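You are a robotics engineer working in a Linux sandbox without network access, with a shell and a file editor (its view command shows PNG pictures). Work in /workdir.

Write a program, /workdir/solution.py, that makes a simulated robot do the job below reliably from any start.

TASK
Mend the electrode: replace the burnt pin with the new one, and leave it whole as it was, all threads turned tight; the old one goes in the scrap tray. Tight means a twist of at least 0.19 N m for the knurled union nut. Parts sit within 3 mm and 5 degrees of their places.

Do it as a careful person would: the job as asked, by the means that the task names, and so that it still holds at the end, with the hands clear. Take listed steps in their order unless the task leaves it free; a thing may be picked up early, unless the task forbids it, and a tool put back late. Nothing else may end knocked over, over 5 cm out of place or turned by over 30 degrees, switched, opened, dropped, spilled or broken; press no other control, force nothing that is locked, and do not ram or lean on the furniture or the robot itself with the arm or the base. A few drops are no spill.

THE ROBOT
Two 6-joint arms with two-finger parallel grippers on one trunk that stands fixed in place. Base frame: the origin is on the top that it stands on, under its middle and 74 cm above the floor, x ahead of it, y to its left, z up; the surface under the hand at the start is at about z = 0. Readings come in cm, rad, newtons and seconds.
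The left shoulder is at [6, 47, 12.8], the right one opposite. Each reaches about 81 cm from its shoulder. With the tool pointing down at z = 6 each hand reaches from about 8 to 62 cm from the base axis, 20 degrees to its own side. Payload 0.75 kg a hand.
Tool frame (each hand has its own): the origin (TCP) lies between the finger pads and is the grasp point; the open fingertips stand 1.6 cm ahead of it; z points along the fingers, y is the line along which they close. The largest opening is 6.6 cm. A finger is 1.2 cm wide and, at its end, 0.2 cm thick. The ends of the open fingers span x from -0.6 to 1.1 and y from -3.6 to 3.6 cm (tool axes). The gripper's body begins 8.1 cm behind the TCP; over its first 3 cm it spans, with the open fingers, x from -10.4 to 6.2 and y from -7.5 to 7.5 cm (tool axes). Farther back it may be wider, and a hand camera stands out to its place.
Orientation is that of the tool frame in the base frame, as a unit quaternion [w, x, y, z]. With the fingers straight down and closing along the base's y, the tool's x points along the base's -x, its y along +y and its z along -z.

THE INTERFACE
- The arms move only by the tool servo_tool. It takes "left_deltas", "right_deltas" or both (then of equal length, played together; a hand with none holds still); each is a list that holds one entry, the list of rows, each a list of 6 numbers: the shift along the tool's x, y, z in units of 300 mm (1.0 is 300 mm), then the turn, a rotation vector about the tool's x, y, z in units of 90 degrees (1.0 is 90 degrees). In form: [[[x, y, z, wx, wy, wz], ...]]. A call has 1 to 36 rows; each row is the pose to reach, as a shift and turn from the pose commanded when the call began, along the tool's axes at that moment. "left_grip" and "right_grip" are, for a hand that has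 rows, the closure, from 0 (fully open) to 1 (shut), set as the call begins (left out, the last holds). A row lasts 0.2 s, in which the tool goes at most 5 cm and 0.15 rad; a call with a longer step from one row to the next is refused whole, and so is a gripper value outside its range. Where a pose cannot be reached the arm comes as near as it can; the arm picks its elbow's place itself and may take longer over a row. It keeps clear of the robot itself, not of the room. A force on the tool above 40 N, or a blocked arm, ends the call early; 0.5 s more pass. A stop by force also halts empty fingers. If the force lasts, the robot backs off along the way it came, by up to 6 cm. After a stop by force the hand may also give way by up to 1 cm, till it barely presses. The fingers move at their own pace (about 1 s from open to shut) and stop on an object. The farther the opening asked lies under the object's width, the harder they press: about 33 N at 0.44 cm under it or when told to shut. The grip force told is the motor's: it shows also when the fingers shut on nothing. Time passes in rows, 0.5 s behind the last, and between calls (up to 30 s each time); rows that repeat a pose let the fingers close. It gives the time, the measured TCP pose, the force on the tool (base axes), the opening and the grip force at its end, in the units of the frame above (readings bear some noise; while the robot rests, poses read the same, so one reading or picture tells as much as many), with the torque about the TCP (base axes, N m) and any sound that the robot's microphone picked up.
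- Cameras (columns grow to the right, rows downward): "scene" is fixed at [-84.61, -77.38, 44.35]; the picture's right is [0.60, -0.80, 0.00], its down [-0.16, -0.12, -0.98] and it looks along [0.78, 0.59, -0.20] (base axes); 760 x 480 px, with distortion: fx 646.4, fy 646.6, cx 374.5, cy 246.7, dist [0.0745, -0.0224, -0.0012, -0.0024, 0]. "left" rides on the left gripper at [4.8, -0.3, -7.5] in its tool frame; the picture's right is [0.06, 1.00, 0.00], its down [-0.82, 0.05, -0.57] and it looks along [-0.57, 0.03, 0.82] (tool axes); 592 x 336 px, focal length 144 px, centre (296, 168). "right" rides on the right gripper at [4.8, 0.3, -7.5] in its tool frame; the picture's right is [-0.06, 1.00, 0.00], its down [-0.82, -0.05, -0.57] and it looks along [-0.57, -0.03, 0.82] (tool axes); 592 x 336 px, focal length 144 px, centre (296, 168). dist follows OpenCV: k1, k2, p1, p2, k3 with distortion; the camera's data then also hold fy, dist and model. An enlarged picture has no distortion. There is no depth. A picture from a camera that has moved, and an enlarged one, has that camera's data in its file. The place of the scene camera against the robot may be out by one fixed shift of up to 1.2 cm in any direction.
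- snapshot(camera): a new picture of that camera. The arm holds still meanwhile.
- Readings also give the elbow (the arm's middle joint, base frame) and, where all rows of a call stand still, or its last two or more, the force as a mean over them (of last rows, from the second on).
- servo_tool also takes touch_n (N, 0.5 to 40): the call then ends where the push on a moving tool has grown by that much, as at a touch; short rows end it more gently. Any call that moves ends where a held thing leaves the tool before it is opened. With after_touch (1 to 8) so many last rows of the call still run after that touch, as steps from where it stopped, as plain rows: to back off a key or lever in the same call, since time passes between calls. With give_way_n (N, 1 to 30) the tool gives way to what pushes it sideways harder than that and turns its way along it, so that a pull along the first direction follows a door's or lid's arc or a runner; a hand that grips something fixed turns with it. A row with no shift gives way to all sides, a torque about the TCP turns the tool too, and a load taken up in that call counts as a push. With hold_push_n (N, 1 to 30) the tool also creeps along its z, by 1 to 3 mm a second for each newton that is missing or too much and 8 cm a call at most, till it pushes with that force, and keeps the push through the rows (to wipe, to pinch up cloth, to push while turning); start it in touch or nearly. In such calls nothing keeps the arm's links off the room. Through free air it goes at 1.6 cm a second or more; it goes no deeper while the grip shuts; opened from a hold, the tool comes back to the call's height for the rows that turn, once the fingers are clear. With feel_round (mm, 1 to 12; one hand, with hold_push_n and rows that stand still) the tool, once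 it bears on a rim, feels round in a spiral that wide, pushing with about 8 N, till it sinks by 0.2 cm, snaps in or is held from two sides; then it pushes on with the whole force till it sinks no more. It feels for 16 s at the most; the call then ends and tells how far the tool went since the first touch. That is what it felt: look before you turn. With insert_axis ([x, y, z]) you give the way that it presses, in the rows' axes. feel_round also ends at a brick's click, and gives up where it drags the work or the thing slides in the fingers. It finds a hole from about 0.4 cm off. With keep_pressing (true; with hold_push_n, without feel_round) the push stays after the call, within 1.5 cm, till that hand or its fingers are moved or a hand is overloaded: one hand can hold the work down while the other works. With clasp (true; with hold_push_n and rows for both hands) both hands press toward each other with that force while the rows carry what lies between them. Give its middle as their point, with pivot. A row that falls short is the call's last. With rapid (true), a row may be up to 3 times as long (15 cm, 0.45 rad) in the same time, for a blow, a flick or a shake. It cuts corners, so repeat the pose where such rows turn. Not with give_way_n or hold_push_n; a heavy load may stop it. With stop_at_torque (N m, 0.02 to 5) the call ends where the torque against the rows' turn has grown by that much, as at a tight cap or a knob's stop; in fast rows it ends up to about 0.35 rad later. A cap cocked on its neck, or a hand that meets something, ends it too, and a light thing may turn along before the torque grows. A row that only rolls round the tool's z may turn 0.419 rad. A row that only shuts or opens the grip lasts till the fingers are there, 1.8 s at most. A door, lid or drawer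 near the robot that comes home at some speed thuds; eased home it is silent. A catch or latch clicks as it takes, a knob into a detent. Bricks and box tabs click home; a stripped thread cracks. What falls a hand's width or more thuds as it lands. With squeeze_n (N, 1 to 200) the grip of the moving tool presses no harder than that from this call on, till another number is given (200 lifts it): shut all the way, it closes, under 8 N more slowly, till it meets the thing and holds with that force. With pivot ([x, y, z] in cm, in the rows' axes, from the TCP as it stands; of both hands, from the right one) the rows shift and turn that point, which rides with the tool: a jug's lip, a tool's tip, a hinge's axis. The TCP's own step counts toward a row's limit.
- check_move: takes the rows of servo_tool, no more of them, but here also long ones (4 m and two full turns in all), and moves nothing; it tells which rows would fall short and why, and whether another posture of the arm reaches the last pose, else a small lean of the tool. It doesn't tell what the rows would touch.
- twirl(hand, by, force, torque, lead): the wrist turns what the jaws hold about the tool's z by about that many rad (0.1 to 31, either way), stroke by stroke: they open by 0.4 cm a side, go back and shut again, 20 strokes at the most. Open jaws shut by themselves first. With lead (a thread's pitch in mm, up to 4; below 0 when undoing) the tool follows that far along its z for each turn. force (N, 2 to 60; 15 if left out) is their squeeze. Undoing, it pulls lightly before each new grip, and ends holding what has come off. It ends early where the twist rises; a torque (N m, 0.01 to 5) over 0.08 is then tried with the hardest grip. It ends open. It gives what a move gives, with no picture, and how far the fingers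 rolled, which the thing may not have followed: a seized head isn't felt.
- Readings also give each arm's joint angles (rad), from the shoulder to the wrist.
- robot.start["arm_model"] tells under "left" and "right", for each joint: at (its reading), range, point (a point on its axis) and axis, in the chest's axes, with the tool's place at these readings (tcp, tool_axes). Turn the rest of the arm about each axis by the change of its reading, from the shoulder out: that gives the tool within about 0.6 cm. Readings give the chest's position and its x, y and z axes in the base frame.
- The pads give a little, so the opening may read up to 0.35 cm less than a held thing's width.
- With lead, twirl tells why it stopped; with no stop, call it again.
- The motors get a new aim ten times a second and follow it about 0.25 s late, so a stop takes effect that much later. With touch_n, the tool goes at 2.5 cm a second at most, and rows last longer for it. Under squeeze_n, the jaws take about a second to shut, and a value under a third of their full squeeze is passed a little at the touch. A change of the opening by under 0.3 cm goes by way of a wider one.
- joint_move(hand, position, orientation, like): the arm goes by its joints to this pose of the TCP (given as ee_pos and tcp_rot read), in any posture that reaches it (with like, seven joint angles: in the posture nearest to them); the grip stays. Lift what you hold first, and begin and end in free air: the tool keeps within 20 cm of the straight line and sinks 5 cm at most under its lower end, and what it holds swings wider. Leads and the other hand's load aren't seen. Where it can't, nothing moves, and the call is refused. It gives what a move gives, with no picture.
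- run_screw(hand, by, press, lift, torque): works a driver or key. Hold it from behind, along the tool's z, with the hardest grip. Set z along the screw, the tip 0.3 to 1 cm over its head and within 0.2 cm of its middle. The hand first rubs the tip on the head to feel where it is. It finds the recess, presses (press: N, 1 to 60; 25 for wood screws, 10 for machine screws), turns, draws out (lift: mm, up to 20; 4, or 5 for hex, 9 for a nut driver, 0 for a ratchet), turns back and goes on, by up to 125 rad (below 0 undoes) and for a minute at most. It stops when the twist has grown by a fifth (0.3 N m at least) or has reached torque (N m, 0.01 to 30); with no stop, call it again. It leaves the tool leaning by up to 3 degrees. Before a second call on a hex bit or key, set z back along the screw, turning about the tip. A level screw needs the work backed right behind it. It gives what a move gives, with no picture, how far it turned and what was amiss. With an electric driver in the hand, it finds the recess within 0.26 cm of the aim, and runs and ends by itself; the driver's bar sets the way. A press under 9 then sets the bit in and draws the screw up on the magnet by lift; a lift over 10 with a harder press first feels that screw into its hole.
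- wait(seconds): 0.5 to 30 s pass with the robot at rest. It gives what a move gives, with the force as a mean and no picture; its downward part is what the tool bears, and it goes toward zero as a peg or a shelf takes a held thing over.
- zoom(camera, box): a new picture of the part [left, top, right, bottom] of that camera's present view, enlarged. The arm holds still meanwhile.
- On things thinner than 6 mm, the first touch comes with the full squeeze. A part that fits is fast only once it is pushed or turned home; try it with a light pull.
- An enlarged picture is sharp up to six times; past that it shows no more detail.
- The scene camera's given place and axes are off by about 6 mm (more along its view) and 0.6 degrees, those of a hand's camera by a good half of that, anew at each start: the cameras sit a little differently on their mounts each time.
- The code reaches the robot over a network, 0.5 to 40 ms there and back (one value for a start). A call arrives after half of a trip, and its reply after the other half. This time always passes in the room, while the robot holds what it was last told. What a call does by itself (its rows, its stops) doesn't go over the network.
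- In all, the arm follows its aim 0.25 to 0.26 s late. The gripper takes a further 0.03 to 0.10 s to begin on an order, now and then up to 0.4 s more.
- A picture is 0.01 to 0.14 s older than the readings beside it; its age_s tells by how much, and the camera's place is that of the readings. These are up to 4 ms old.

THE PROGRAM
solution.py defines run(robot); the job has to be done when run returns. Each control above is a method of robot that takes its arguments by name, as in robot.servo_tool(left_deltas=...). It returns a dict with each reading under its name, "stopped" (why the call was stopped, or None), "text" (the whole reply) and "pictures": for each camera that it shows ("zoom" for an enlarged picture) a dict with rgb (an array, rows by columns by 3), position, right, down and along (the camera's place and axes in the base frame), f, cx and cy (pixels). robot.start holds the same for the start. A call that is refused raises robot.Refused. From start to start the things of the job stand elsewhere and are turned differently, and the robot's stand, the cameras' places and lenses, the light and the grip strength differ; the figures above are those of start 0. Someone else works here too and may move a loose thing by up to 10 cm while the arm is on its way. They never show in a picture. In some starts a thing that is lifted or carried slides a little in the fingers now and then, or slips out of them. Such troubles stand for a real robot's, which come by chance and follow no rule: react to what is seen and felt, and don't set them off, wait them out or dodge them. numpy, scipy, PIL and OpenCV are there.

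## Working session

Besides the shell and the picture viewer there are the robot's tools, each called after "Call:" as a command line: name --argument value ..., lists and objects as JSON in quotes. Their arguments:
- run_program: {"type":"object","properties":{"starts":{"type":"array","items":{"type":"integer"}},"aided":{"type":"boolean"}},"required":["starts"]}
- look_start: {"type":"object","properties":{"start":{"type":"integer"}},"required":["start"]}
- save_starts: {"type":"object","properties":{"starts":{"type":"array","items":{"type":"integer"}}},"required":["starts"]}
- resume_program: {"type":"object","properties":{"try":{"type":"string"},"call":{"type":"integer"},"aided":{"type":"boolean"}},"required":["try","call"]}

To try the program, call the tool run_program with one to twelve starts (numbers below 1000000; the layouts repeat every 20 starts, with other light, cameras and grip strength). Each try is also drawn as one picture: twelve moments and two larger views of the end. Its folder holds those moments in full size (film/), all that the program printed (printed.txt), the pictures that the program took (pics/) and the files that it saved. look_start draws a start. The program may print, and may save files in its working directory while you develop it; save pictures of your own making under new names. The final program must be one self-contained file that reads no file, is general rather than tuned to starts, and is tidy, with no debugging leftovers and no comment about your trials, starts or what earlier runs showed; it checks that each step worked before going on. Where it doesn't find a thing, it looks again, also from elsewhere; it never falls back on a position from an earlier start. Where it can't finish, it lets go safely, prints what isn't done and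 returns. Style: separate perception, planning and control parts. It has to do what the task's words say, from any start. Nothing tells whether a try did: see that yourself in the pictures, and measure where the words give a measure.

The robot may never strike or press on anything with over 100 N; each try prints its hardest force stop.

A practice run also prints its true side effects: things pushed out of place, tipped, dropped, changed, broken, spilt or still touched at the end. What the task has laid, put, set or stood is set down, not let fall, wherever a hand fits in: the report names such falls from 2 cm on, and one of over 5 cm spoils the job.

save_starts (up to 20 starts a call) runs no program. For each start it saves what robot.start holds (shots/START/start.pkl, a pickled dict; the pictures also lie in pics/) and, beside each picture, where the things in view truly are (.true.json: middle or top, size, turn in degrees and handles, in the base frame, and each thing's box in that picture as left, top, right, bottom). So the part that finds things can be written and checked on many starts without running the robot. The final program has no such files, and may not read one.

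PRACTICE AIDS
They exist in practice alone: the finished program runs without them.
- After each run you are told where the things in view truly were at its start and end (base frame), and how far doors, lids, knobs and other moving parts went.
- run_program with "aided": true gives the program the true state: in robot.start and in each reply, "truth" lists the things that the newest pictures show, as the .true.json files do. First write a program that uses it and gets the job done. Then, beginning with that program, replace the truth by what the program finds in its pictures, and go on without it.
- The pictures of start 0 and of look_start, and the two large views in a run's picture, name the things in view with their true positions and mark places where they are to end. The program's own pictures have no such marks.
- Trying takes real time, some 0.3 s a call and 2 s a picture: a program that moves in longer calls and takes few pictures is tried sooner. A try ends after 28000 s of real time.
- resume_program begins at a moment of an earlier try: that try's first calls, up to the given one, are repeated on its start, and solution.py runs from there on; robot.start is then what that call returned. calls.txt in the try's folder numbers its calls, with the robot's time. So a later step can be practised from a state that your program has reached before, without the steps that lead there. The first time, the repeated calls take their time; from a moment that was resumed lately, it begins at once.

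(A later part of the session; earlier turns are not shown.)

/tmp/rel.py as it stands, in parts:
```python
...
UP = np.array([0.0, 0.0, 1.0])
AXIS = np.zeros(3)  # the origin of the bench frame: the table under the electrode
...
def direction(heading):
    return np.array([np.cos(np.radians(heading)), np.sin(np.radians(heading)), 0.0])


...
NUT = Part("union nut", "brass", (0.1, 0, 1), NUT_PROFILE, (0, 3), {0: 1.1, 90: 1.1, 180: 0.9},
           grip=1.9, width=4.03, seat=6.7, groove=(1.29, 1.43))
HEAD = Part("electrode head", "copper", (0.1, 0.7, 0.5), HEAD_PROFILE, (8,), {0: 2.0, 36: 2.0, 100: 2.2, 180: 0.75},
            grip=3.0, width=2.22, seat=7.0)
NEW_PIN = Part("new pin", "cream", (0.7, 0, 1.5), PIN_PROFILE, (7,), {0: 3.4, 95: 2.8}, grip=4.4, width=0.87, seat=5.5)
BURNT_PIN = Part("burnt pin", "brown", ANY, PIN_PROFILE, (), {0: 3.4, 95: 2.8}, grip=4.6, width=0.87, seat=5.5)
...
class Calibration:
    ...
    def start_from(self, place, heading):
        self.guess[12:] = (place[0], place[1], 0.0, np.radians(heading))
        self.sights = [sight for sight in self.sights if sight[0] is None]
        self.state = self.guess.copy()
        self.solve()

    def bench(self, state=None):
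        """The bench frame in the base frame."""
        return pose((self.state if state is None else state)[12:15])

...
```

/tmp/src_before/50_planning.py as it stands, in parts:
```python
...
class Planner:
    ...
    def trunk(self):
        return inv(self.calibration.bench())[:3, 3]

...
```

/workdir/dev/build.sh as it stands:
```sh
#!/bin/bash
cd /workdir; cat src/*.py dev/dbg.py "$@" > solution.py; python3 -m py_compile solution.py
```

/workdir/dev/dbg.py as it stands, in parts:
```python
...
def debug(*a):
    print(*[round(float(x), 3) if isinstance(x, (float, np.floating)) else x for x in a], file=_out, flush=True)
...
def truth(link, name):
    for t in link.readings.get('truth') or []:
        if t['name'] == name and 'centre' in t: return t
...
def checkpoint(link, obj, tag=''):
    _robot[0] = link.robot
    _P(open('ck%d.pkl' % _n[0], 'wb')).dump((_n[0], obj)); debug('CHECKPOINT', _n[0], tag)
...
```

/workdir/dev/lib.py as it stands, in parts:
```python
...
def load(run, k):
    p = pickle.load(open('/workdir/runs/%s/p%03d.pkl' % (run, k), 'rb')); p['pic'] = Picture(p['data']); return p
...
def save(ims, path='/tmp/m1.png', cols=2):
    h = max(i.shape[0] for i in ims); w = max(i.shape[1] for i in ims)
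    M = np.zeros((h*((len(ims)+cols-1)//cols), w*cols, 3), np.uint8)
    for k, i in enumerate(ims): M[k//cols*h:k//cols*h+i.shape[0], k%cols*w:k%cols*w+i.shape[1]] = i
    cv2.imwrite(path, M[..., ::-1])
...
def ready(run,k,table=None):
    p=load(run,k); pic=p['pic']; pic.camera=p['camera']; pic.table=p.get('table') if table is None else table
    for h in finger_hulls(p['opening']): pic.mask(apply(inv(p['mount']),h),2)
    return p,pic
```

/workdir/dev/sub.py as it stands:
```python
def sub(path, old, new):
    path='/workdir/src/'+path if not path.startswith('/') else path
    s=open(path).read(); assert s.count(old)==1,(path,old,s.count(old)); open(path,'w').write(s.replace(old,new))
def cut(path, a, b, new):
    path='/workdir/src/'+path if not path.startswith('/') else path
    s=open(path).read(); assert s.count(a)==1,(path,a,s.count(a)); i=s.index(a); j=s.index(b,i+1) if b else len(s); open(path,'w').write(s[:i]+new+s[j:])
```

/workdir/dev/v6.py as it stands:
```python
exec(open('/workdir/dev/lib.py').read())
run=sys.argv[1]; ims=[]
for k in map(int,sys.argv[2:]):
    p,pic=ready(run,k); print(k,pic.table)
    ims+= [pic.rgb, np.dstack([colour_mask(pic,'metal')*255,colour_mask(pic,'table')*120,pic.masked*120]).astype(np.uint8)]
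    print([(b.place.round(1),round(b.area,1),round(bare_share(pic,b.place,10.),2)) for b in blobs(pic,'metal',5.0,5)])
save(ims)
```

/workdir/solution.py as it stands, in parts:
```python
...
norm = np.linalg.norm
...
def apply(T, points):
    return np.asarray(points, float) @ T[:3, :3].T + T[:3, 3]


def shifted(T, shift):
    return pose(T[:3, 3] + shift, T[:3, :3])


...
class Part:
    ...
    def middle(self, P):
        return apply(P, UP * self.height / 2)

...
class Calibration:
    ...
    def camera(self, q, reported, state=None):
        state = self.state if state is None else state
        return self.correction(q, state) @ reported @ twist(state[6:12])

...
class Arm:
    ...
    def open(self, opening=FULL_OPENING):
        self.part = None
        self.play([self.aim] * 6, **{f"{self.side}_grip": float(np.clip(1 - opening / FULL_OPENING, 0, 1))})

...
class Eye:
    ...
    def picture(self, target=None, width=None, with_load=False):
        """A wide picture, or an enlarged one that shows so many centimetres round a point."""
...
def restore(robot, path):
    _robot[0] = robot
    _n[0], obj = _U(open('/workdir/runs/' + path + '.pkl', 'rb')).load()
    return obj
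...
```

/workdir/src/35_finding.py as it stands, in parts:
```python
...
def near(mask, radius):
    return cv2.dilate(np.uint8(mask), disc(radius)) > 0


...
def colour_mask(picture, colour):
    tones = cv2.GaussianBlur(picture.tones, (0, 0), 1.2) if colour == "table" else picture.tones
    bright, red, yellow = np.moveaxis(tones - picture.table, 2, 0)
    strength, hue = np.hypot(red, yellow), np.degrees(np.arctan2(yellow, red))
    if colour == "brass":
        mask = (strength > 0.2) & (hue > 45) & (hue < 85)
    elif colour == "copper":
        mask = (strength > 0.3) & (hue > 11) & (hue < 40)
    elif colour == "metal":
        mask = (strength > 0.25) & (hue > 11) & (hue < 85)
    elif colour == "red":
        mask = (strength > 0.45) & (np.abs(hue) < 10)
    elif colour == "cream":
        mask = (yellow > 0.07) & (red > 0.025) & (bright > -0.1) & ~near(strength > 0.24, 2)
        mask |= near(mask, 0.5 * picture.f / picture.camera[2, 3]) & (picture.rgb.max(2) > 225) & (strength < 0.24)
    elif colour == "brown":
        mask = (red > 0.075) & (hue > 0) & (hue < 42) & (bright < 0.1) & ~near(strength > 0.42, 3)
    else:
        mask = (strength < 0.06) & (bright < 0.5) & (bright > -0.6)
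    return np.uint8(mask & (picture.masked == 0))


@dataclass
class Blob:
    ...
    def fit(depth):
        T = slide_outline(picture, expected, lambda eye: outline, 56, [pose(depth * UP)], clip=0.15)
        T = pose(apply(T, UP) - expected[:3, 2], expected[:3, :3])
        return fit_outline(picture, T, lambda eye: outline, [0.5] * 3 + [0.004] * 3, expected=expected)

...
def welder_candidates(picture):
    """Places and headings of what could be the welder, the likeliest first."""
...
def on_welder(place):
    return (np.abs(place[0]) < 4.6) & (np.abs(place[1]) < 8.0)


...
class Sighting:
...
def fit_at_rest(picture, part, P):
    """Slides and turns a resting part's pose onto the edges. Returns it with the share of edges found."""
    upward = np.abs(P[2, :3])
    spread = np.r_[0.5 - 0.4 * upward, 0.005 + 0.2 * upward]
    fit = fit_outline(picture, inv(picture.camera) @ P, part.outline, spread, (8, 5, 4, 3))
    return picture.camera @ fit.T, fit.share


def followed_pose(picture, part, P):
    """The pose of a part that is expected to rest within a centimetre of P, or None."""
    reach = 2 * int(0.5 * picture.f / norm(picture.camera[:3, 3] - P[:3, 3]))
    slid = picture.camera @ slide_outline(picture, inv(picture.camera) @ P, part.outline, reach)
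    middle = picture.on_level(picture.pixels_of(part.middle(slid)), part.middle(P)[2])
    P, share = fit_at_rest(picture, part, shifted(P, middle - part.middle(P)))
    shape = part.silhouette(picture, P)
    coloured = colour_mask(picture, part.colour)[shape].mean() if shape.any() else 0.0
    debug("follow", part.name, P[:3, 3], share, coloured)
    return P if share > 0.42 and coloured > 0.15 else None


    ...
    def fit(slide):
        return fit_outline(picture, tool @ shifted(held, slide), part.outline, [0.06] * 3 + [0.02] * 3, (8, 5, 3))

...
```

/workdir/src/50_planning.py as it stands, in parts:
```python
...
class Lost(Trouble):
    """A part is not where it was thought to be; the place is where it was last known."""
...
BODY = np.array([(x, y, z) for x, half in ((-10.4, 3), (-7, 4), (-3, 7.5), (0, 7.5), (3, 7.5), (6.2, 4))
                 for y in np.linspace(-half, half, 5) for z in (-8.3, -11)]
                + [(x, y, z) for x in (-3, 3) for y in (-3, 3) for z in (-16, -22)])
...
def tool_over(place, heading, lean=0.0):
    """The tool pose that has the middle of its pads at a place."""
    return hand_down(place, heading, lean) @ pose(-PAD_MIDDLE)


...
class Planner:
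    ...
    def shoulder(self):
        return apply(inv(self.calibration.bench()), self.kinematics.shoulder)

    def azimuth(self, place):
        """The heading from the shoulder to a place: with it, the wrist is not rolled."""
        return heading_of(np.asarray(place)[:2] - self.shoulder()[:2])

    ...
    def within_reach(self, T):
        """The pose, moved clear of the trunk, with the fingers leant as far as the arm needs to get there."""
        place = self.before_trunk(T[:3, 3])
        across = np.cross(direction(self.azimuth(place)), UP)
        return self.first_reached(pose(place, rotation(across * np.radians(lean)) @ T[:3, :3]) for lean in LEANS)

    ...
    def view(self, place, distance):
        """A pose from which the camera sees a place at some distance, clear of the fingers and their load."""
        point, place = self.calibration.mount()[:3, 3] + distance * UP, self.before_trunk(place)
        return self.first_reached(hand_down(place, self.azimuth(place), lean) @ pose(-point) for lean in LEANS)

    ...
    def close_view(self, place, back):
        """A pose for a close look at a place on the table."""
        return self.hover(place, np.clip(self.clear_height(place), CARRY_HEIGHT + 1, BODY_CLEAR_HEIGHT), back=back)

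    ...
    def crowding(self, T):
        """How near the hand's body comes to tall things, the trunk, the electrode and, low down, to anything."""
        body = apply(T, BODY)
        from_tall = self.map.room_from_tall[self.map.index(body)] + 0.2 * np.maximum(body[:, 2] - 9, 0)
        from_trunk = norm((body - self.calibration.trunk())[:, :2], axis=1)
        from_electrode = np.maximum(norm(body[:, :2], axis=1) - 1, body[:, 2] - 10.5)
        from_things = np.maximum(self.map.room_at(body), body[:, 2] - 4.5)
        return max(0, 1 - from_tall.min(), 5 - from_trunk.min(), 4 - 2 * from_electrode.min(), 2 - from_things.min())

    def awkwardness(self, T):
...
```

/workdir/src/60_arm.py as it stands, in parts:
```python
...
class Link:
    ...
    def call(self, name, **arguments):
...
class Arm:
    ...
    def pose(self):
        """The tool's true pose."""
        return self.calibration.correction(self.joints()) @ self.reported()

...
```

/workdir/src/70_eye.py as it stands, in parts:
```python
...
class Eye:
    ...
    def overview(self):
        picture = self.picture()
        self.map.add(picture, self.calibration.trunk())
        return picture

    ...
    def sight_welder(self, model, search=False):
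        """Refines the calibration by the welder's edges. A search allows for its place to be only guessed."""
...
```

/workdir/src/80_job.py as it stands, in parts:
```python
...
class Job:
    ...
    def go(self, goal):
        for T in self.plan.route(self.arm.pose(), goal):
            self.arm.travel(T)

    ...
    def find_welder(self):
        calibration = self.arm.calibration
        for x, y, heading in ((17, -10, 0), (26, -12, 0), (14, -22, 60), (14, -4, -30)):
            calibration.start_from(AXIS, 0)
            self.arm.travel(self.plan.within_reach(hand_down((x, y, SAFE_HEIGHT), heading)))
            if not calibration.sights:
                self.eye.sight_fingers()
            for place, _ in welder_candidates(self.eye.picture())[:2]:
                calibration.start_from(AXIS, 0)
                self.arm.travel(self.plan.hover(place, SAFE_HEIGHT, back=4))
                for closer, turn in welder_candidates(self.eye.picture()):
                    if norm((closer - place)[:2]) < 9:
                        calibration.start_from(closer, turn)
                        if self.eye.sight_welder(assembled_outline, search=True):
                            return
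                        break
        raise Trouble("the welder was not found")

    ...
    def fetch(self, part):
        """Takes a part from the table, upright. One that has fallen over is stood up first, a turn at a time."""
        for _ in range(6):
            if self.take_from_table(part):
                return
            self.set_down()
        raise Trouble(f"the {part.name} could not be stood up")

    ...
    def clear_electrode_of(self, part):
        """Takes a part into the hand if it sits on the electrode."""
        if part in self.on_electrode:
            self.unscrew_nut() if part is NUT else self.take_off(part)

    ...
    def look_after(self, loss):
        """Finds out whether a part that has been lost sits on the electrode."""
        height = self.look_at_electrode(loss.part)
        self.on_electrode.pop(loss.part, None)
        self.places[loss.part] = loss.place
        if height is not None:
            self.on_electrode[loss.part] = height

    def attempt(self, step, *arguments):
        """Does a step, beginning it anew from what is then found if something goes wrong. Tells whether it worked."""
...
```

View /tmp/m1.png

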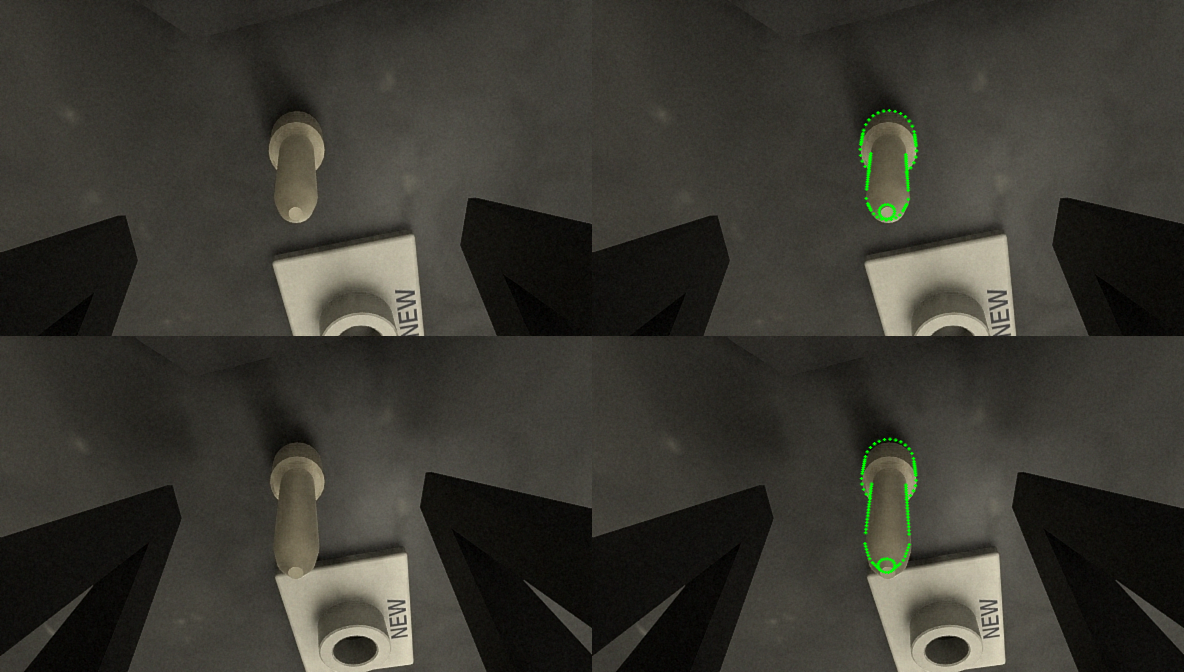

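```bash
cd /workdir; cat > dev/v10.py <<'E'
# regression of welder candidates and part blobs on recorded pictures
exec(open('/workdir/dev/lib.py').read())
import os,re,json
out={}
for d in sorted(glob.glob('/workdir/runs/02[3-7]_*')+glob.glob('/workdir/runs/03*')):
    run=d.split('/')[-1]
    if not os.path.exists(d+'/p001.pkl'): continue
    p,pic=ready(run,1); s=int(run.split('start')[1])%20
    t=[x for x in json.load(open('/workdir/shots/%d/pics/000_scene.true.json'%s))['things'] if x['name']=='electrode head'][0]['centre']
    c=welder_candidates(pic)
    if not c or norm(c[0][0][:2]-t[:2])>7: print(run,'first look misses',[(a[:2].round(),round(h)) for a,h in c],t[:2])
    out[run]=(len(c),c and round(c[0][1]))
print(len(out), np.percentile([abs(v[1]) for v in out.values() if v[0]],[50,90,100]), np.mean([v[0] for v in out.values()]))
E
python3 dev/v10.py; python3 - <<'E'
exec(open('dev/sub.py').read())
sub('35_finding.py','''    else:
        mask = (strength < 0.06) & (bright < 0.5) & (bright > -0.6)
''','''    else:
        mask = (strength < 0.06) & (bright < 0.5) & (bright > -0.6)
    if colour in ("brass", "copper", "metal"):  # glare washes their flat faces out to a pale yellow
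        mask |= near(mask, picture.f / picture.camera[2, 3]) & (picture.rgb[..., 0] > 247) & (yellow > 0.04)
''')
sub('35_finding.py','''    P, share = fit_at_rest(picture, part, shifted(P, middle - part.middle(P)))
''','''    fits = [fit_at_rest(picture, part, guess) for guess in (P, shifted(P, middle - part.middle(P)))]
    P, share = max(fits, key=lambda fit: fit[1])
''')
sub('50_planning.py','''        """How near the hand's body comes to tall things, the trunk, the electrode and, low down, to anything."""''',
'''        """How near the hand's body comes to tall things, the robot, the electrode and, low down, to anything."""''')
sub('50_planning.py','''        from_trunk = norm((body - self.calibration.trunk())[:, :2], axis=1)
''','''        from_trunk, from_arm = (norm((body - at)[:, :2], axis=1) for at in (self.calibration.trunk(), self.shoulder()))
''')
sub('50_planning.py','''        return max(0, 1 - from_tall.min(), 5 - from_trunk.min(), 4 - 2 * from_electrode.min(), 2 - from_things.min())
''','''        return np.max([0 * from_tall, 1 - from_tall, 5 - from_trunk, 3 * (7.3 - from_arm), 4 - 2 * from_electrode,
                       2 - from_things])
''')
E
python3 dev/v10.py; python3 dev/v6.py 032_start242 1 2; dev/build.sh
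python3 - <<'E'
import os; os.chdir('/tmp')
exec(open('/workdir/solution.py').read())
import glob
f=sorted(glob.glob('/workdir/runs/032_start243/ck*.pkl'))[0][14:-4]
job=restore(object(),'032_start243/ck152'); pl=job.plan
for turn in (0,15,30,-30,60,-60,90,180):
    place=np.array([-0.05,-23.5,4.4]); T=tool_over(place,pl.azimuth(place)+turn); b=apply(T,BODY)
    print(turn, norm((b-pl.shoulder())[:,:2],axis=1).min().round(2), round(pl.crowding(T),2), norm((place-pl.shoulder())[:2]).round(1))
E
```

```text
027_start134 first look misses [] [13.0, 0.0]
032_start242 first look misses [(array([ 29., -20.]), -3)] [13.0, -10.0]
65 [ 3.5 12.7 77. ] 1.323076923076923
027_start134 first look misses [] [13.0, 0.0]
65 [ 3.   7.7 13. ] 1.3384615384615384
1 [4.977 0.077 0.091]
[(array([53.8,  9.2,  5. ]), np.float64(19.5), np.float64(0.0)), (array([ 29.5, -19.6,   5. ]), np.float64(16.5), np.float64(0.54)), (array([30.7, -7.9,  5. ]), np.float64(24.4), np.float64(0.4)), (array([ 19.7, -69.9,   5. ]), np.float64(203.2), np.float64(0.4)), (array([ 9.1, -9.8,  5. ]), np.float64(31.8), np.float64(1.0))]
2 [4.977 0.077 0.091]
[(array([54.5, 30.6,  5. ]), np.float64(47.1), np.float64(0.02)), (array([32.8, -4.8,  5. ]), np.float64(19.3), np.float64(0.23)), (array([ 42.6, -19.4,   5. ]), np.float64(10.5), np.float64(0.14)), (array([ 31.4, -19.7,   5. ]), np.float64(25.1), np.float64(0.57)), (array([ 9.4, -6.4,  5. ]), np.float64(51.0), np.float64(0.83))]
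0 7.86 0.0 13.9
15 7.4 0.0 13.9
30 6.68 1.85 13.9
-30 6.68 1.85 13.9
60 6.11 3.56 13.9
-60 6.11 3.56 13.9
90 6.37 2.8 13.9
180 3.26 12.11 13.9
```

```bash
cd /workdir; python3 - <<'E'
exec(open('dev/sub.py').read())
sub('50_planning.py','''        return np.max([0 * from_tall, 1 - from_tall, 5 - from_trunk, 3 * (7.3 - from_arm), 4 - 2 * from_electrode,
                       2 - from_things])
''','''        lacks = [1 - from_tall, 5 - from_trunk, 3 * (7.3 - from_arm), 4 - 2 * from_electrode, 2 - from_things]
        return max(0, np.max(lacks))
''')
sub('80_job.py','''                for closer, turn in welder_candidates(self.eye.picture()):
                    if norm((closer - place)[:2]) < 9:
                        calibration.start_from(closer, turn)
                        if self.eye.sight_welder(assembled_outline, search=True):
                            return
                        break
''','''                for closer, turn in welder_candidates(self.eye.picture())[:2]:
                    calibration.start_from(closer, turn)
                    if self.eye.sight_welder(assembled_outline, search=True):
                        return
''')
E
dev/build.sh
```

```text
(no output)
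```

Call:
run_program --starts '[242,243,1007,1011,1013,1000,1014,1018]' --aided true

```text
start 242: the program ran to its end; ended at 875 s after 420 calls; force stops 0; side effects: none; picture: runs/034_start242/film.png
truly, at the start (base frame, cm): new pin middle [22.8, -8.3, 2.9], turned 165.0 degrees; electrode head middle [13.0, -10.0, 8.4], turned -90.0 degrees; knurled union nut middle [13.0, -10.0, 7.7], turned -90.0 degrees; burnt pin middle [13.0, -10.0, 8.4], turned -90.0 degrees; scrap tray top [13.5, 12.5, 0.4], turned -87.0 degrees; leaflet middle [40.8, -8.4, 13.3], turned -91.0 degrees
truly, at the end (base frame, cm): new pin middle [13.0, -10.0, 8.4], turned 178.0 degrees; electrode head middle [13.0, -10.0, 8.4], turned 5.0 degrees; knurled union nut middle [13.0, -10.0, 7.7], turned 59.0 degrees; burnt pin middle [14.0, 10.6, 1.1], turned 14.0 degrees; scrap tray top [13.5, 12.5, 0.4], turned -87.0 degrees; pin stand middle [12.5, -26.5, 1.0], turned -90.0 degrees; leaflet middle [40.8, -8.4, 13.3], turned -91.0 degrees; scrap tray middle [13.5, 12.5, 1.5], turned -87.0 degrees
Trouble: the place on the table is no longer free.
Trouble: the electrode head is no longer where it was.
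The union nut is tight: the wrist read 0.54 N m.
The electrode is mended.

start 243: the program ran to its end; ended at 789 s after 380 calls; force stops 0; side effects: none; picture: runs/034_start243/film.png
truly, at the start (base frame, cm): new pin middle [8.2, -33.5, 2.9], turned -41.0 degrees; electrode head middle [8.0, -10.0, 8.4], turned -90.0 degrees; knurled union nut middle [8.0, -10.0, 7.7], turned -90.0 degrees; burnt pin middle [8.0, -10.0, 8.4], turned -90.0 degrees; scrap tray top [8.5, 12.5, 0.4], turned -87.0 degrees; pin stand middle [7.5, -26.5, 1.0], turned -90.0 degrees
truly, at the end (base frame, cm): new pin middle [8.0, -10.0, 8.4], turned -34.0 degrees; electrode head middle [8.0, -10.0, 8.4], turned -45.0 degrees; knurled union nut middle [8.0, -10.0, 7.7], turned 58.0 degrees; burnt pin middle [8.3, 10.3, 1.1], turned 11.0 degrees; scrap tray top [8.5, 12.5, 0.4], turned -87.0 degrees; pin stand middle [7.5, -26.5, 1.0], turned -90.0 degrees; scrap tray middle [8.5, 12.5, 1.5], turned -87.0 degrees; leaflet middle [42.8, 0.2, 13.3], turned -91.0 degrees
Trouble: the union nut is no longer where it was.
The union nut is tight: the wrist read 0.46 N m.
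The electrode is mended.

start 1007: the program ran to its end; ended at 909 s after 439 calls; force stops 0; side effects: none; picture: runs/034_start1007/film.png
truly, at the start (base frame, cm): new pin middle [17.3, -19.6, 2.9], turned 48.0 degrees; electrode head middle [13.0, 0.0, 8.4], turned -90.0 degrees; knurled union nut middle [13.0, 0.0, 7.7], turned -90.0 degrees; burnt pin middle [13.0, 0.0, 8.4], turned -90.0 degrees; scrap tray top [13.5, 22.5, 0.4], turned -87.0 degrees; leaflet middle [37.9, -1.8, 13.3], turned -71.0 degrees; scrap tray middle [13.5, 22.5, 1.5], turned -87.0 degrees; pin stand middle [12.5, -16.5, 1.0], turned -90.0 degrees
truly, at the end (base frame, cm): new pin middle [13.0, 0.0, 8.4], turned 61.0 degrees; electrode head middle [13.0, 0.0, 8.4], turned -61.0 degrees; knurled union nut middle [13.0, 0.0, 7.7], turned 51.0 degrees; burnt pin middle [13.4, 20.4, 1.1], turned 14.0 degrees; scrap tray top [13.5, 22.5, 0.4], turned -87.0 degrees; leaflet middle [37.9, -1.8, 13.3], turned -71.0 degrees; pin stand middle [12.5, -16.5, 1.0], turned -90.0 degrees; scrap tray middle [13.5, 22.5, 1.5], turned -87.0 degrees
The union nut is tight: the wrist read 0.59 N m.
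The electrode is mended.

start 1011: the program ran to its end; ended at 684 s after 308 calls; force stops 0; side effects: none; picture: runs/034_start1011/film.png
truly, at the start (base frame, cm): new pin middle [17.2, -23.5, 2.9], turned -100.0 degrees; electrode head middle [13.0, 0.0, 8.4], turned -90.0 degrees; knurled union nut middle [13.0, 0.0, 7.7], turned -90.0 degrees; burnt pin middle [13.0, 0.0, 8.4], turned -90.0 degrees; scrap tray top [13.5, 22.5, 0.4], turned -87.0 degrees; leaflet middle [38.1, 12.8, 13.3], turned -95.0 degrees; pin stand middle [12.5, -16.5, 1.0], turned -90.0 degrees; scrap tray middle [13.5, 22.5, 1.5], turned -87.0 degrees
truly, at the end (base frame, cm): new pin middle [17.2, -23.5, 2.9], turned -100.0 degrees; electrode head middle [13.0, 0.0, 8.4], turned -55.0 degrees; knurled union nut middle [13.2, -0.2, 9.1], turned 86.0 degrees; burnt pin middle [13.0, 0.0, 8.4], turned -89.0 degrees; scrap tray top [13.5, 22.5, 0.4], turned -87.0 degrees; leaflet middle [38.1, 12.8, 13.3], turned -95.0 degrees; scrap tray middle [13.5, 22.5, 1.5], turned -87.0 degrees; pin stand middle [12.5, -16.5, 1.0], turned -90.0 degrees
Trouble: the union nut slipped out of the fingers.
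Trouble: the union nut was not found.
Trouble: the union nut was not found.
Trouble: the union nut was not found.
Trouble: the union nut was not found.
Trouble: the union nut was not found.
Trouble: the union nut was not found.
Trouble: the union nut was not found.
Trouble: the union nut was not found.
Trouble: the union nut was not found.
Not done: taking off the union nut, taking off the head, scrapping the burnt pin, fitting the new pin, fitting the head, tightening the union nut.

start 1013: the program ran to its end; ended at 799 s after 372 calls; force stops 0; side effects: none; picture: runs/034_start1013/film.png
truly, at the start (base frame, cm): new pin middle [0.5, -21.2, 2.9], turned 60.0 degrees; electrode head middle [13.0, -10.0, 8.4], turned -90.0 degrees; knurled union nut middle [13.0, -10.0, 7.7], turned -90.0 degrees; burnt pin middle [13.0, -10.0, 8.4], turned -90.0 degrees; scrap tray top [13.5, 12.5, 0.4], turned -87.0 degrees; leaflet middle [44.1, -16.2, 13.3], turned -80.0 degrees; pin stand middle [12.5, -26.5, 1.0], turned -90.0 degrees
truly, at the end (base frame, cm): new pin middle [13.0, -10.0, 8.4], turned 37.0 degrees; electrode head middle [13.0, -10.0, 8.4], turned -20.0 degrees; knurled union nut middle [13.0, -10.0, 7.7], turned 54.0 degrees; burnt pin middle [12.8, 10.4, 1.1], turned 13.0 degrees; scrap tray top [13.5, 12.5, 0.4], turned -87.0 degrees; pin stand middle [12.5, -26.5, 1.0], turned -90.0 degrees; leaflet middle [44.1, -16.2, 13.3], turned -80.0 degrees; scrap tray middle [13.5, 12.5, 1.5], turned -87.0 degrees
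The union nut is tight: the wrist read 0.60 N m.
The electrode is mended.

start 1000: the program ran to its end; ended at 793 s after 366 calls; force stops 0; side effects: none; picture: runs/034_start1000/film.png
truly, at the start (base frame, cm): new pin middle [18.1, -18.8, 2.9], turned -79.0 degrees; electrode head middle [8.0, -10.0, 8.4], turned -90.0 degrees; knurled union nut middle [8.0, -10.0, 7.7], turned -90.0 degrees; burnt pin middle [8.0, -10.0, 8.4], turned -90.0 degrees; pin stand middle [7.5, -26.5, 1.0], turned -90.0 degrees; leaflet middle [33.1, -1.5, 13.3], turned -91.0 degrees
truly, at the end (base frame, cm): new pin middle [8.0, -10.0, 8.4], turned -177.0 degrees; electrode head middle [8.0, -10.0, 8.4], turned -57.0 degrees; knurled union nut middle [8.0, -10.0, 7.7], turned 42.0 degrees; burnt pin middle [8.0, 10.6, 1.1], turned 6.0 degrees; scrap tray top [8.5, 12.5, 0.4], turned -87.0 degrees; pin stand middle [7.5, -26.5, 1.0], turned -90.0 degrees; leaflet middle [33.1, -1.5, 13.3], turned -91.0 degrees; scrap tray middle [8.5, 12.5, 1.5], turned -87.0 degrees
The union nut is tight: the wrist read 0.64 N m.
The electrode is mended.

start 1014: the program ran to its end; ended at 831 s after 396 calls; force stops 0; side effects: none; picture: runs/034_start1014/film.png
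truly, at the start (base frame, cm): new pin middle [6.1, 8.6, 2.9], turned 3.0 degrees; electrode head middle [13.0, 0.0, 8.4], turned -90.0 degrees; knurled union nut middle [13.0, 0.0, 7.7], turned -90.0 degrees; burnt pin middle [13.0, 0.0, 8.4], turned -90.0 degrees; scrap tray middle [13.5, 22.5, 1.5], turned -87.0 degrees
truly, at the end (base frame, cm): new pin middle [13.0, 0.0, 8.4], turned 27.0 degrees; electrode head middle [13.0, 0.0, 8.4], turned -81.0 degrees; knurled union nut middle [13.0, 0.0, 7.7], turned 43.0 degrees; burnt pin middle [12.9, 20.0, 1.1], turned 21.0 degrees; scrap tray top [13.5, 22.5, 0.4], turned -87.0 degrees; pin stand middle [12.5, -16.5, 1.0], turned -90.0 degrees; scrap tray middle [13.5, 22.5, 1.5], turned -87.0 degrees; leaflet middle [47.1, -10.6, 13.3], turned -79.0 degrees
Trouble: the union nut is no longer where it was.
The union nut is tight: the wrist read 0.49 N m.
The electrode is mended.

start 1018: the program ran to its end; ended at 784 s after 366 calls; force stops 0; side effects: none; picture: runs/034_start1018/film.png
truly, at the start (base frame, cm): new pin middle [19.6, -0.1, 2.9], turned -140.0 degrees; electrode head middle [13.0, -10.0, 8.4], turned -90.0 degrees; knurled union nut middle [13.0, -10.0, 7.7], turned -90.0 degrees; burnt pin middle [13.0, -10.0, 8.4], turned -90.0 degrees; leaflet middle [44.3, -14.0, 13.3], turned -92.0 degrees; pin stand middle [12.5, -26.5, 1.0], turned -90.0 degrees
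truly, at the end (base frame, cm): new pin middle [13.0, -10.0, 8.4], turned -134.0 degrees; electrode head middle [13.0, -10.0, 8.4], turned -89.0 degrees; knurled union nut middle [13.0, -10.0, 7.7], turned -115.0 degrees; burnt pin middle [13.5, 10.1, 1.1], turned 16.0 degrees; scrap tray top [13.5, 12.5, 0.4], turned -87.0 degrees; pin stand middle [12.5, -26.5, 1.0], turned -90.0 degrees; leaflet middle [44.3, -14.0, 13.3], turned -92.0 degrees; scrap tray middle [13.5, 12.5, 1.5], turned -87.0 degrees
Trouble: the union nut is no longer where it was.
The union nut is tight: the wrist read 0.61 N m.
The electrode is mended.
```

```bash
cd /workdir; grep -n -m1 -B8 -A14 "TROUBLE" runs/034_start1011/out.txt | cut -c1-200; grep -n "^seated" runs/034_start1011/out.txt | head -4;  cat > dev/v11.py <<'E'
exec(open('/workdir/dev/lib.py').read())
run=sys.argv[1]; ims=[]
for k in map(int,sys.argv[2:]):
    p=load(run,k); ims.append(p['pic'].rgb); print(k,[(t['name'],t['centre'],t['tilt']) for t in p['truth'] or [] if 'nut' in t['name'] or 'head' in t['name']])
save(ims)
E
n=$(grep -m1 -B3 "^seated" runs/034_start1011/out.txt | grep '  pic' | awk '{print $2}' | tr '\n' ' '); python3 dev/v11.py 034_start1011 $n
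```

```text
64-  sag [ 3.94 22.35 11.81 -2.68 -5.1   1.1 ]
65-shut 4.12
66-glide [-0.1   0.1  11.26] miss [ 0.03 -0.21 -0.18] [-0.77  0.07 -0.19]
67-glide [-0.1   0.1  11.26] miss [-0.01 -0.01 -0.17] [-0.1   0.05 -0.18]
68-glide [-0.1   0.1  12.66] miss [ 0.02 -0.12 -0.02] [-0.07 -0.1   0.03]
69-glide [-0.1   0.1  15.06] miss [-0.01 -0.05 -0.05] [-0.36  0.07  0.04]
70-placing 0 0 0 -8.432 [  6. -16.   0.]
71-   [85 servo_tool] stopped in row 7 (right hand): the held thing left the tool; the commanded pose is now the measured one | stopped in row 7 (right hand): the held thing left the tool; the command
72:TROUBLE the union nut slipped out of the fingers 223.5
73-  pic 13 call 89
74-welder 0.942 81 [-0.01  0.06  0.01 -0.04 -0.17 -0.03]
75-  pic 14 call 90
76-seated union nut [ 0.06 -0.01  6.46] 0.464
77-  pic 15 call 93
78-  pic 16 call 95
79-  pic 17 call 97
80-  pic 18 call 99
81-  pic 19 call 101
82-  pic 20 call 103
83-  pic 21 call 105
84-  pic 22 call 107
85-  pic 23 call 110
86-TROUBLE the union nut was not found 271.5
76:seated union nut [ 0.06 -0.01  6.46] 0.464
90:seated union nut [ 0.08 -0.02  7.98] 0.446
104:seated union nut [ 0.07 -0.05  8.02] 0.466
118:seated union nut [0.06 0.01 6.71] 0.42
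13 [('electrode head', [13.0, 0.0, 8.4], 0), ('knurled union nut', [13.2, -0.2, 9.1], 18)]
14 [('electrode head', [13.0, 0.0, 8.4], 0), ('knurled union nut', [13.2, -0.2, 9.1], 18)]
```

View /tmp/m1.png

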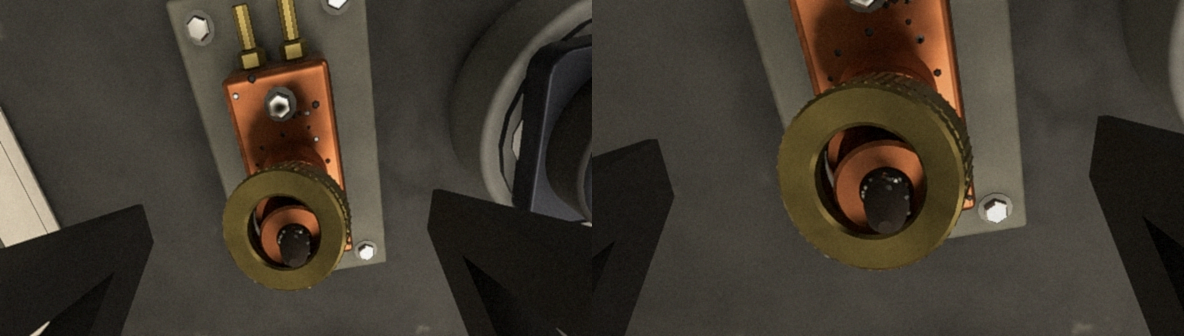

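```bash
cd /workdir; cat > dev/y4.py <<'E'
def run(robot):
    job = Job(robot); arm, eye, plan = job.arm, job.eye, job.plan
    rng = np.random.default_rng(int(abs(robot.start['right_joint angles'][1]) * 1e6) + int(robot.start['pictures']['scene']['rgb'].sum()))
    for s in (job.park_idle_arm, job.find_welder, job.calibrate): s()
    names = {NUT: 'knurled union nut', HEAD: 'electrode head', BURNT_PIN: 'burnt pin', NEW_PIN: 'new pin'}
    for part in (NUT, HEAD, BURNT_PIN, NEW_PIN):
        try:
            job.clear_electrode_of(part)
            if not arm.part: job.fetch(part)
            place = rng.uniform(1, 6.5) * direction(rng.uniform(-180, 60) if part is not BURNT_PIN else rng.uniform(0, 180))
            job.go(plan.within_reach(tool_over(place + rng.uniform(15.5, 17) * UP, plan.azimuth(place))))
            arm.open()
            drop = Lost("let go", part, arm.pose()[:3, 3])
        except Lost as t:
            debug('TROUBLE', t); drop = t
        except Trouble as t:
            debug('TROUBLE', t); print('setup', t); break
        job.link.call('wait', seconds=2)
        job.look_after(drop)
        checkpoint(job.link, job, 'dropped ' + part.name)
        job.go(plan.view(AXIS, 26)); eye.overview(); b = truth(job.link, names[part])
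        c = b and np.array(b['centre']) - np.round(arm.calibration.bench()[:3, 3] * (1, 1, 0) / 5 - (0.6, 0, 0)) * 5 - (3, 0, 0)
        debug('DROP', part.name, drop.place, c, b and b['tilt'], part in job.on_electrode)
        if b and norm(c[:2]) < 9.5 and (c[2] > 1.6 or on_welder(c)):
            eye.picture(c, 12)
            job.go(plan.close_view(c, back=1)); eye.picture(c, 12); eye.picture()
        if b and norm(c[:2]) < 2 and c[2] > 6.5: break
    job.attempt(job.withdraw)
E
dev/build.sh dev/y4.py
```

```text
(no output)
```

Call:
run_program --starts '[260,261,262,264,266,268,269,270,272,275]' --aided true

```text
start 260: the program ran to its end; ended at 350 s after 161 calls; force stops 0; side effects: nutw nut on the floor; nutw burnt was dropped, not set down; picture: runs/035_start260/film.png
truly, at the start (base frame, cm): new pin middle [18.1, -18.8, 2.9], turned -78.0 degrees; electrode head middle [8.0, -10.0, 8.4], turned -90.0 degrees; knurled union nut middle [8.0, -10.0, 7.7], turned -90.0 degrees; burnt pin middle [8.0, -10.0, 8.4], turned -90.0 degrees; pin stand middle [7.5, -26.5, 1.0], turned -90.0 degrees
truly, at the end (base frame, cm): new pin middle [2.5, -9.8, 1.2], turned -47.0 degrees; electrode head middle [8.9, -22.1, 1.5], turned -109.0 degrees; knurled union nut middle [-3.2, 175.7, -73.0], turned -9.0 degrees; burnt pin middle [-1.9, -8.1, 0.7], turned -85.0 degrees; scrap tray top [8.5, 12.5, 0.4], turned -87.0 degrees; leaflet middle [33.1, -1.4, 13.3], turned -91.0 degrees; scrap tray middle [8.5, 12.5, 1.5], turned -87.0 degrees; pin stand middle [7.5, -26.5, 1.0], turned -90.0 degrees

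start 261: the program ran to its end; ended at 242 s after 102 calls; force stops 0; side effects: none; picture: runs/035_start261/film.png
truly, at the start (base frame, cm): new pin middle [22.1, -18.8, 2.9], turned 74.0 degrees; electrode head middle [13.0, -5.0, 8.4], turned -90.0 degrees; knurled union nut middle [13.0, -5.0, 7.7], turned -90.0 degrees; burnt pin middle [13.0, -5.0, 8.4], turned -90.0 degrees; scrap tray top [13.5, 17.5, 0.4], turned -87.0 degrees; pin stand middle [12.5, -21.5, 1.0], turned -90.0 degrees; leaflet middle [45.1, 1.0, 13.3], turned -92.0 degrees
truly, at the end (base frame, cm): new pin middle [22.1, -18.8, 2.9], turned 74.0 degrees; electrode head middle [13.0, -5.0, 8.4], turned -17.0 degrees; knurled union nut middle [13.0, -5.0, 8.3], turned 39.0 degrees; burnt pin middle [13.0, -5.0, 8.4], turned -88.0 degrees; scrap tray top [13.5, 17.5, 0.4], turned -87.0 degrees; pin stand middle [12.5, -21.5, 1.0], turned -90.0 degrees; scrap tray middle [13.5, 17.5, 1.5], turned -87.0 degrees; leaflet middle [45.1, 1.0, 13.3], turned -92.0 degrees

start 262: the program ran to its end; ended at 468 s after 224 calls; force stops 0; side effects: nutw burnt was dropped, not set down; picture: runs/035_start262/film.png
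truly, at the start (base frame, cm): new pin middle [22.8, -8.3, 2.9], turned 165.0 degrees; electrode head middle [13.0, -10.0, 8.4], turned -90.0 degrees; knurled union nut middle [13.0, -10.0, 7.7], turned -90.0 degrees; burnt pin middle [13.0, -10.0, 8.4], turned -90.0 degrees; scrap tray top [13.5, 12.5, 0.4], turned -87.0 degrees; leaflet middle [40.8, -8.4, 13.3], turned -91.0 degrees; pin stand middle [12.5, -26.5, 1.0], turned -90.0 degrees
truly, at the end (base frame, cm): new pin middle [18.8, -11.9, 0.7], turned 36.0 degrees; electrode head middle [0.4, -13.5, 1.3], turned 56.0 degrees; knurled union nut middle [29.2, -5.9, 1.0], turned -148.0 degrees; burnt pin middle [18.8, -7.7, 1.2], turned -83.0 degrees; scrap tray top [13.5, 12.5, 0.4], turned -87.0 degrees; leaflet middle [41.1, -8.5, 13.3], turned -91.0 degrees; scrap tray middle [13.5, 12.5, 1.5], turned -87.0 degrees; pin stand middle [12.5, -26.5, 1.0], turned -90.0 degrees

start 264: the program ran to its end; ended at 321 s after 153 calls; force stops 0; side effects: nutw burnt was dropped, not set down; picture: runs/035_start264/film.png
truly, at the start (base frame, cm): new pin middle [3.9, -26.7, 2.9], turned -141.0 degrees; electrode head middle [13.0, -10.0, 8.4], turned -90.0 degrees; knurled union nut middle [13.0, -10.0, 7.7], turned -90.0 degrees; burnt pin middle [13.0, -10.0, 8.4], turned -90.0 degrees; leaflet middle [44.4, -7.1, 13.3], turned -69.0 degrees; pin stand middle [12.5, -26.5, 1.0], turned -90.0 degrees
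truly, at the end (base frame, cm): new pin middle [15.9, -20.9, 0.7], turned 129.0 degrees; electrode head middle [8.0, -23.0, 1.3], turned -28.0 degrees; knurled union nut middle [-3.6, -17.5, 1.0], turned -155.0 degrees; burnt pin middle [10.8, 4.0, 0.7], turned -70.0 degrees; scrap tray top [13.5, 12.5, 0.4], turned -87.0 degrees; scrap tray middle [13.5, 12.5, 1.5], turned -87.0 degrees; pin stand middle [12.5, -26.5, 1.0], turned -90.0 degrees; leaflet middle [44.4, -7.1, 13.3], turned -69.0 degrees

start 266: the program ran to its end; ended at 327 s after 153 calls; force stops 0; side effects: nutw nut on the floor; nutw burnt was dropped, not set down; picture: runs/035_start266/film.png
truly, at the start (base frame, cm): new pin middle [21.6, -22.5, 2.9], turned -117.0 degrees; electrode head middle [13.0, -10.0, 8.4], turned -90.0 degrees; knurled union nut middle [13.0, -10.0, 7.7], turned -90.0 degrees; burnt pin middle [13.0, -10.0, 8.4], turned -90.0 degrees; scrap tray top [13.5, 12.5, 0.4], turned -87.0 degrees; pin stand middle [12.5, -26.5, 1.0], turned -90.0 degrees; leaflet middle [40.9, -10.7, 13.3], turned -84.0 degrees
truly, at the end (base frame, cm): new pin middle [19.2, -14.0, 1.1], turned -96.0 degrees; electrode head middle [24.3, -6.3, 1.3], turned -90.0 degrees; burnt pin middle [28.6, -11.0, 0.7], turned -111.0 degrees; scrap tray top [13.5, 12.5, 0.4], turned -87.0 degrees; leaflet middle [40.9, -10.7, 13.3], turned -84.0 degrees; scrap tray middle [13.5, 12.5, 1.5], turned -87.0 degrees; pin stand middle [12.5, -26.5, 1.0], turned -90.0 degrees

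start 268: the program ran to its end; ended at 354 s after 166 calls; force stops 0; side effects: none; picture: runs/035_start268/film.png
truly, at the start (base frame, cm): new pin middle [11.5, -4.1, 2.9], turned 36.0 degrees; electrode head middle [23.0, -10.0, 8.4], turned -90.0 degrees; knurled union nut middle [23.0, -10.0, 7.7], turned -90.0 degrees; burnt pin middle [23.0, -10.0, 8.4], turned -90.0 degrees; scrap tray top [23.5, 12.5, 0.4], turned -87.0 degrees; scrap tray middle [23.5, 12.5, 1.5], turned -87.0 degrees; leaflet middle [48.9, -14.6, 13.3], turned -105.0 degrees; pin stand middle [22.5, -26.5, 1.0], turned -90.0 degrees
truly, at the end (base frame, cm): new pin middle [31.6, -7.5, 0.7], turned 100.0 degrees; electrode head middle [32.3, -5.7, 1.3], turned 100.0 degrees; knurled union nut middle [18.3, -27.5, 2.1], turned -33.0 degrees; burnt pin middle [21.2, -7.4, 6.9], turned -98.0 degrees; scrap tray top [23.5, 12.5, 0.4], turned -87.0 degrees; leaflet middle [48.9, -14.6, 13.3], turned -105.0 degrees; scrap tray middle [23.5, 12.5, 1.5], turned -87.0 degrees; pin stand middle [22.5, -26.5, 1.0], turned -90.0 degrees

start 269: the program ran to its end; ended at 345 s after 161 calls; force stops 0; side effects: nutw burnt was dropped, not set down; picture: runs/035_start269/film.png
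truly, at the start (base frame, cm): new pin middle [7.5, -16.7, 2.9], turned -116.0 degrees; electrode head middle [23.0, -10.0, 8.4], turned -90.0 degrees; knurled union nut middle [23.0, -10.0, 7.7], turned -90.0 degrees; burnt pin middle [23.0, -10.0, 8.4], turned -90.0 degrees; scrap tray top [23.5, 12.5, 0.4], turned -87.0 degrees; pin stand middle [22.5, -26.5, 1.0], turned -90.0 degrees; leaflet middle [56.0, -1.8, 13.3], turned -91.0 degrees
truly, at the end (base frame, cm): new pin middle [38.2, -8.5, 0.7], turned -92.0 degrees; electrode head middle [30.0, -9.6, 1.4], turned -151.0 degrees; knurled union nut middle [25.8, 4.0, 2.1], turned -70.0 degrees; burnt pin middle [43.6, -5.3, 0.7], turned -42.0 degrees; scrap tray top [23.5, 12.6, 0.4], turned -87.0 degrees; scrap tray middle [23.5, 12.6, 1.5], turned -87.0 degrees; pin stand middle [22.5, -26.5, 1.0], turned -90.0 degrees; leaflet middle [56.0, -1.8, 13.3], turned -91.0 degrees

start 270: the program ran to its end; ended at 337 s after 158 calls; force stops 0; side effects: nutw burnt was dropped, not set down; picture: runs/035_start270/film.png
truly, at the start (base frame, cm): new pin middle [24.4, -2.3, 2.9], turned -67.0 degrees; electrode head middle [18.0, -10.0, 8.4], turned -90.0 degrees; knurled union nut middle [18.0, -10.0, 7.7], turned -90.0 degrees; burnt pin middle [18.0, -10.0, 8.4], turned -90.0 degrees; scrap tray top [18.5, 12.5, 0.4], turned -87.0 degrees; leaflet middle [44.2, -3.2, 13.3], turned -105.0 degrees; scrap tray middle [18.5, 12.5, 1.5], turned -87.0 degrees; pin stand middle [17.5, -26.5, 1.0], turned -90.0 degrees
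truly, at the end (base frame, cm): new pin middle [30.6, -13.7, 0.7], turned 172.0 degrees; electrode head middle [2.4, -11.9, 1.4], turned -81.0 degrees; knurled union nut middle [-0.9, -12.3, 1.0], turned -77.0 degrees; burnt pin middle [22.5, -2.1, 0.7], turned 32.0 degrees; scrap tray top [18.5, 12.5, 0.4], turned -87.0 degrees; leaflet middle [44.2, -3.2, 13.3], turned -105.0 degrees; scrap tray middle [18.5, 12.5, 1.5], turned -87.0 degrees; pin stand middle [17.5, -26.5, 1.0], turned -90.0 degrees

start 272: the program ran to its end; ended at 391 s after 180 calls; force stops 0; side effects: nutw nut on the floor; nutw burnt was dropped, not set down; picture: runs/035_start272/film.png
truly, at the start (base frame, cm): new pin middle [8.0, -26.1, 2.9], turned 164.0 degrees; electrode head middle [23.0, 0.0, 8.4], turned -90.0 degrees; knurled union nut middle [23.0, 0.0, 7.7], turned -90.0 degrees; burnt pin middle [23.0, 0.0, 8.4], turned -90.0 degrees; scrap tray top [23.5, 22.5, 0.4], turned -87.0 degrees; pin stand middle [22.5, -16.5, 1.0], turned -90.0 degrees; leaflet middle [47.7, -12.4, 13.3], turned -82.0 degrees; scrap tray middle [23.5, 22.5, 1.5], turned -87.0 degrees
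truly, at the end (base frame, cm): new pin middle [31.9, 0.0, 0.7], turned 44.0 degrees; electrode head middle [14.3, -8.5, 1.3], turned 142.0 degrees; knurled union nut middle [60.0, 33.1, -71.9], turned 9.0 degrees; burnt pin middle [34.9, 1.0, 1.9], turned -141.0 degrees; scrap tray top [23.5, 22.5, 0.4], turned -87.0 degrees; pin stand middle [22.5, -16.5, 1.0], turned -90.0 degrees; leaflet middle [47.9, -12.4, 13.3], turned -81.0 degrees; scrap tray middle [23.5, 22.5, 1.5], turned -87.0 degrees

start 275: the program ran to its end; ended at 355 s after 166 calls; force stops 0; side effects: nutw burnt was dropped, not set down; picture: runs/035_start275/film.png
truly, at the start (base frame, cm): new pin middle [22.8, -15.7, 2.9], turned -69.0 degrees; electrode head middle [13.0, -10.0, 8.4], turned -90.0 degrees; knurled union nut middle [13.0, -10.0, 7.7], turned -90.0 degrees; burnt pin middle [13.0, -10.0, 8.4], turned -90.0 degrees; scrap tray top [13.5, 12.5, 0.4], turned -87.0 degrees; leaflet middle [45.8, -6.7, 13.3], turned -101.0 degrees; pin stand middle [12.5, -26.5, 1.0], turned -90.0 degrees
truly, at the end (base frame, cm): new pin middle [22.7, -14.5, 0.7], turned -147.0 degrees; electrode head middle [32.6, -10.3, 1.4], turned -94.0 degrees; knurled union nut middle [-0.2, -13.9, 1.0], turned 65.0 degrees; burnt pin middle [20.3, -8.5, 0.7], turned -78.0 degrees; scrap tray top [13.5, 12.5, 0.4], turned -87.0 degrees; scrap tray middle [13.5, 12.5, 1.5], turned -87.0 degrees; pin stand middle [12.5, -26.5, 1.0], turned -90.0 degrees; leaflet middle [45.8, -6.7, 13.3], turned -101.0 degrees
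```

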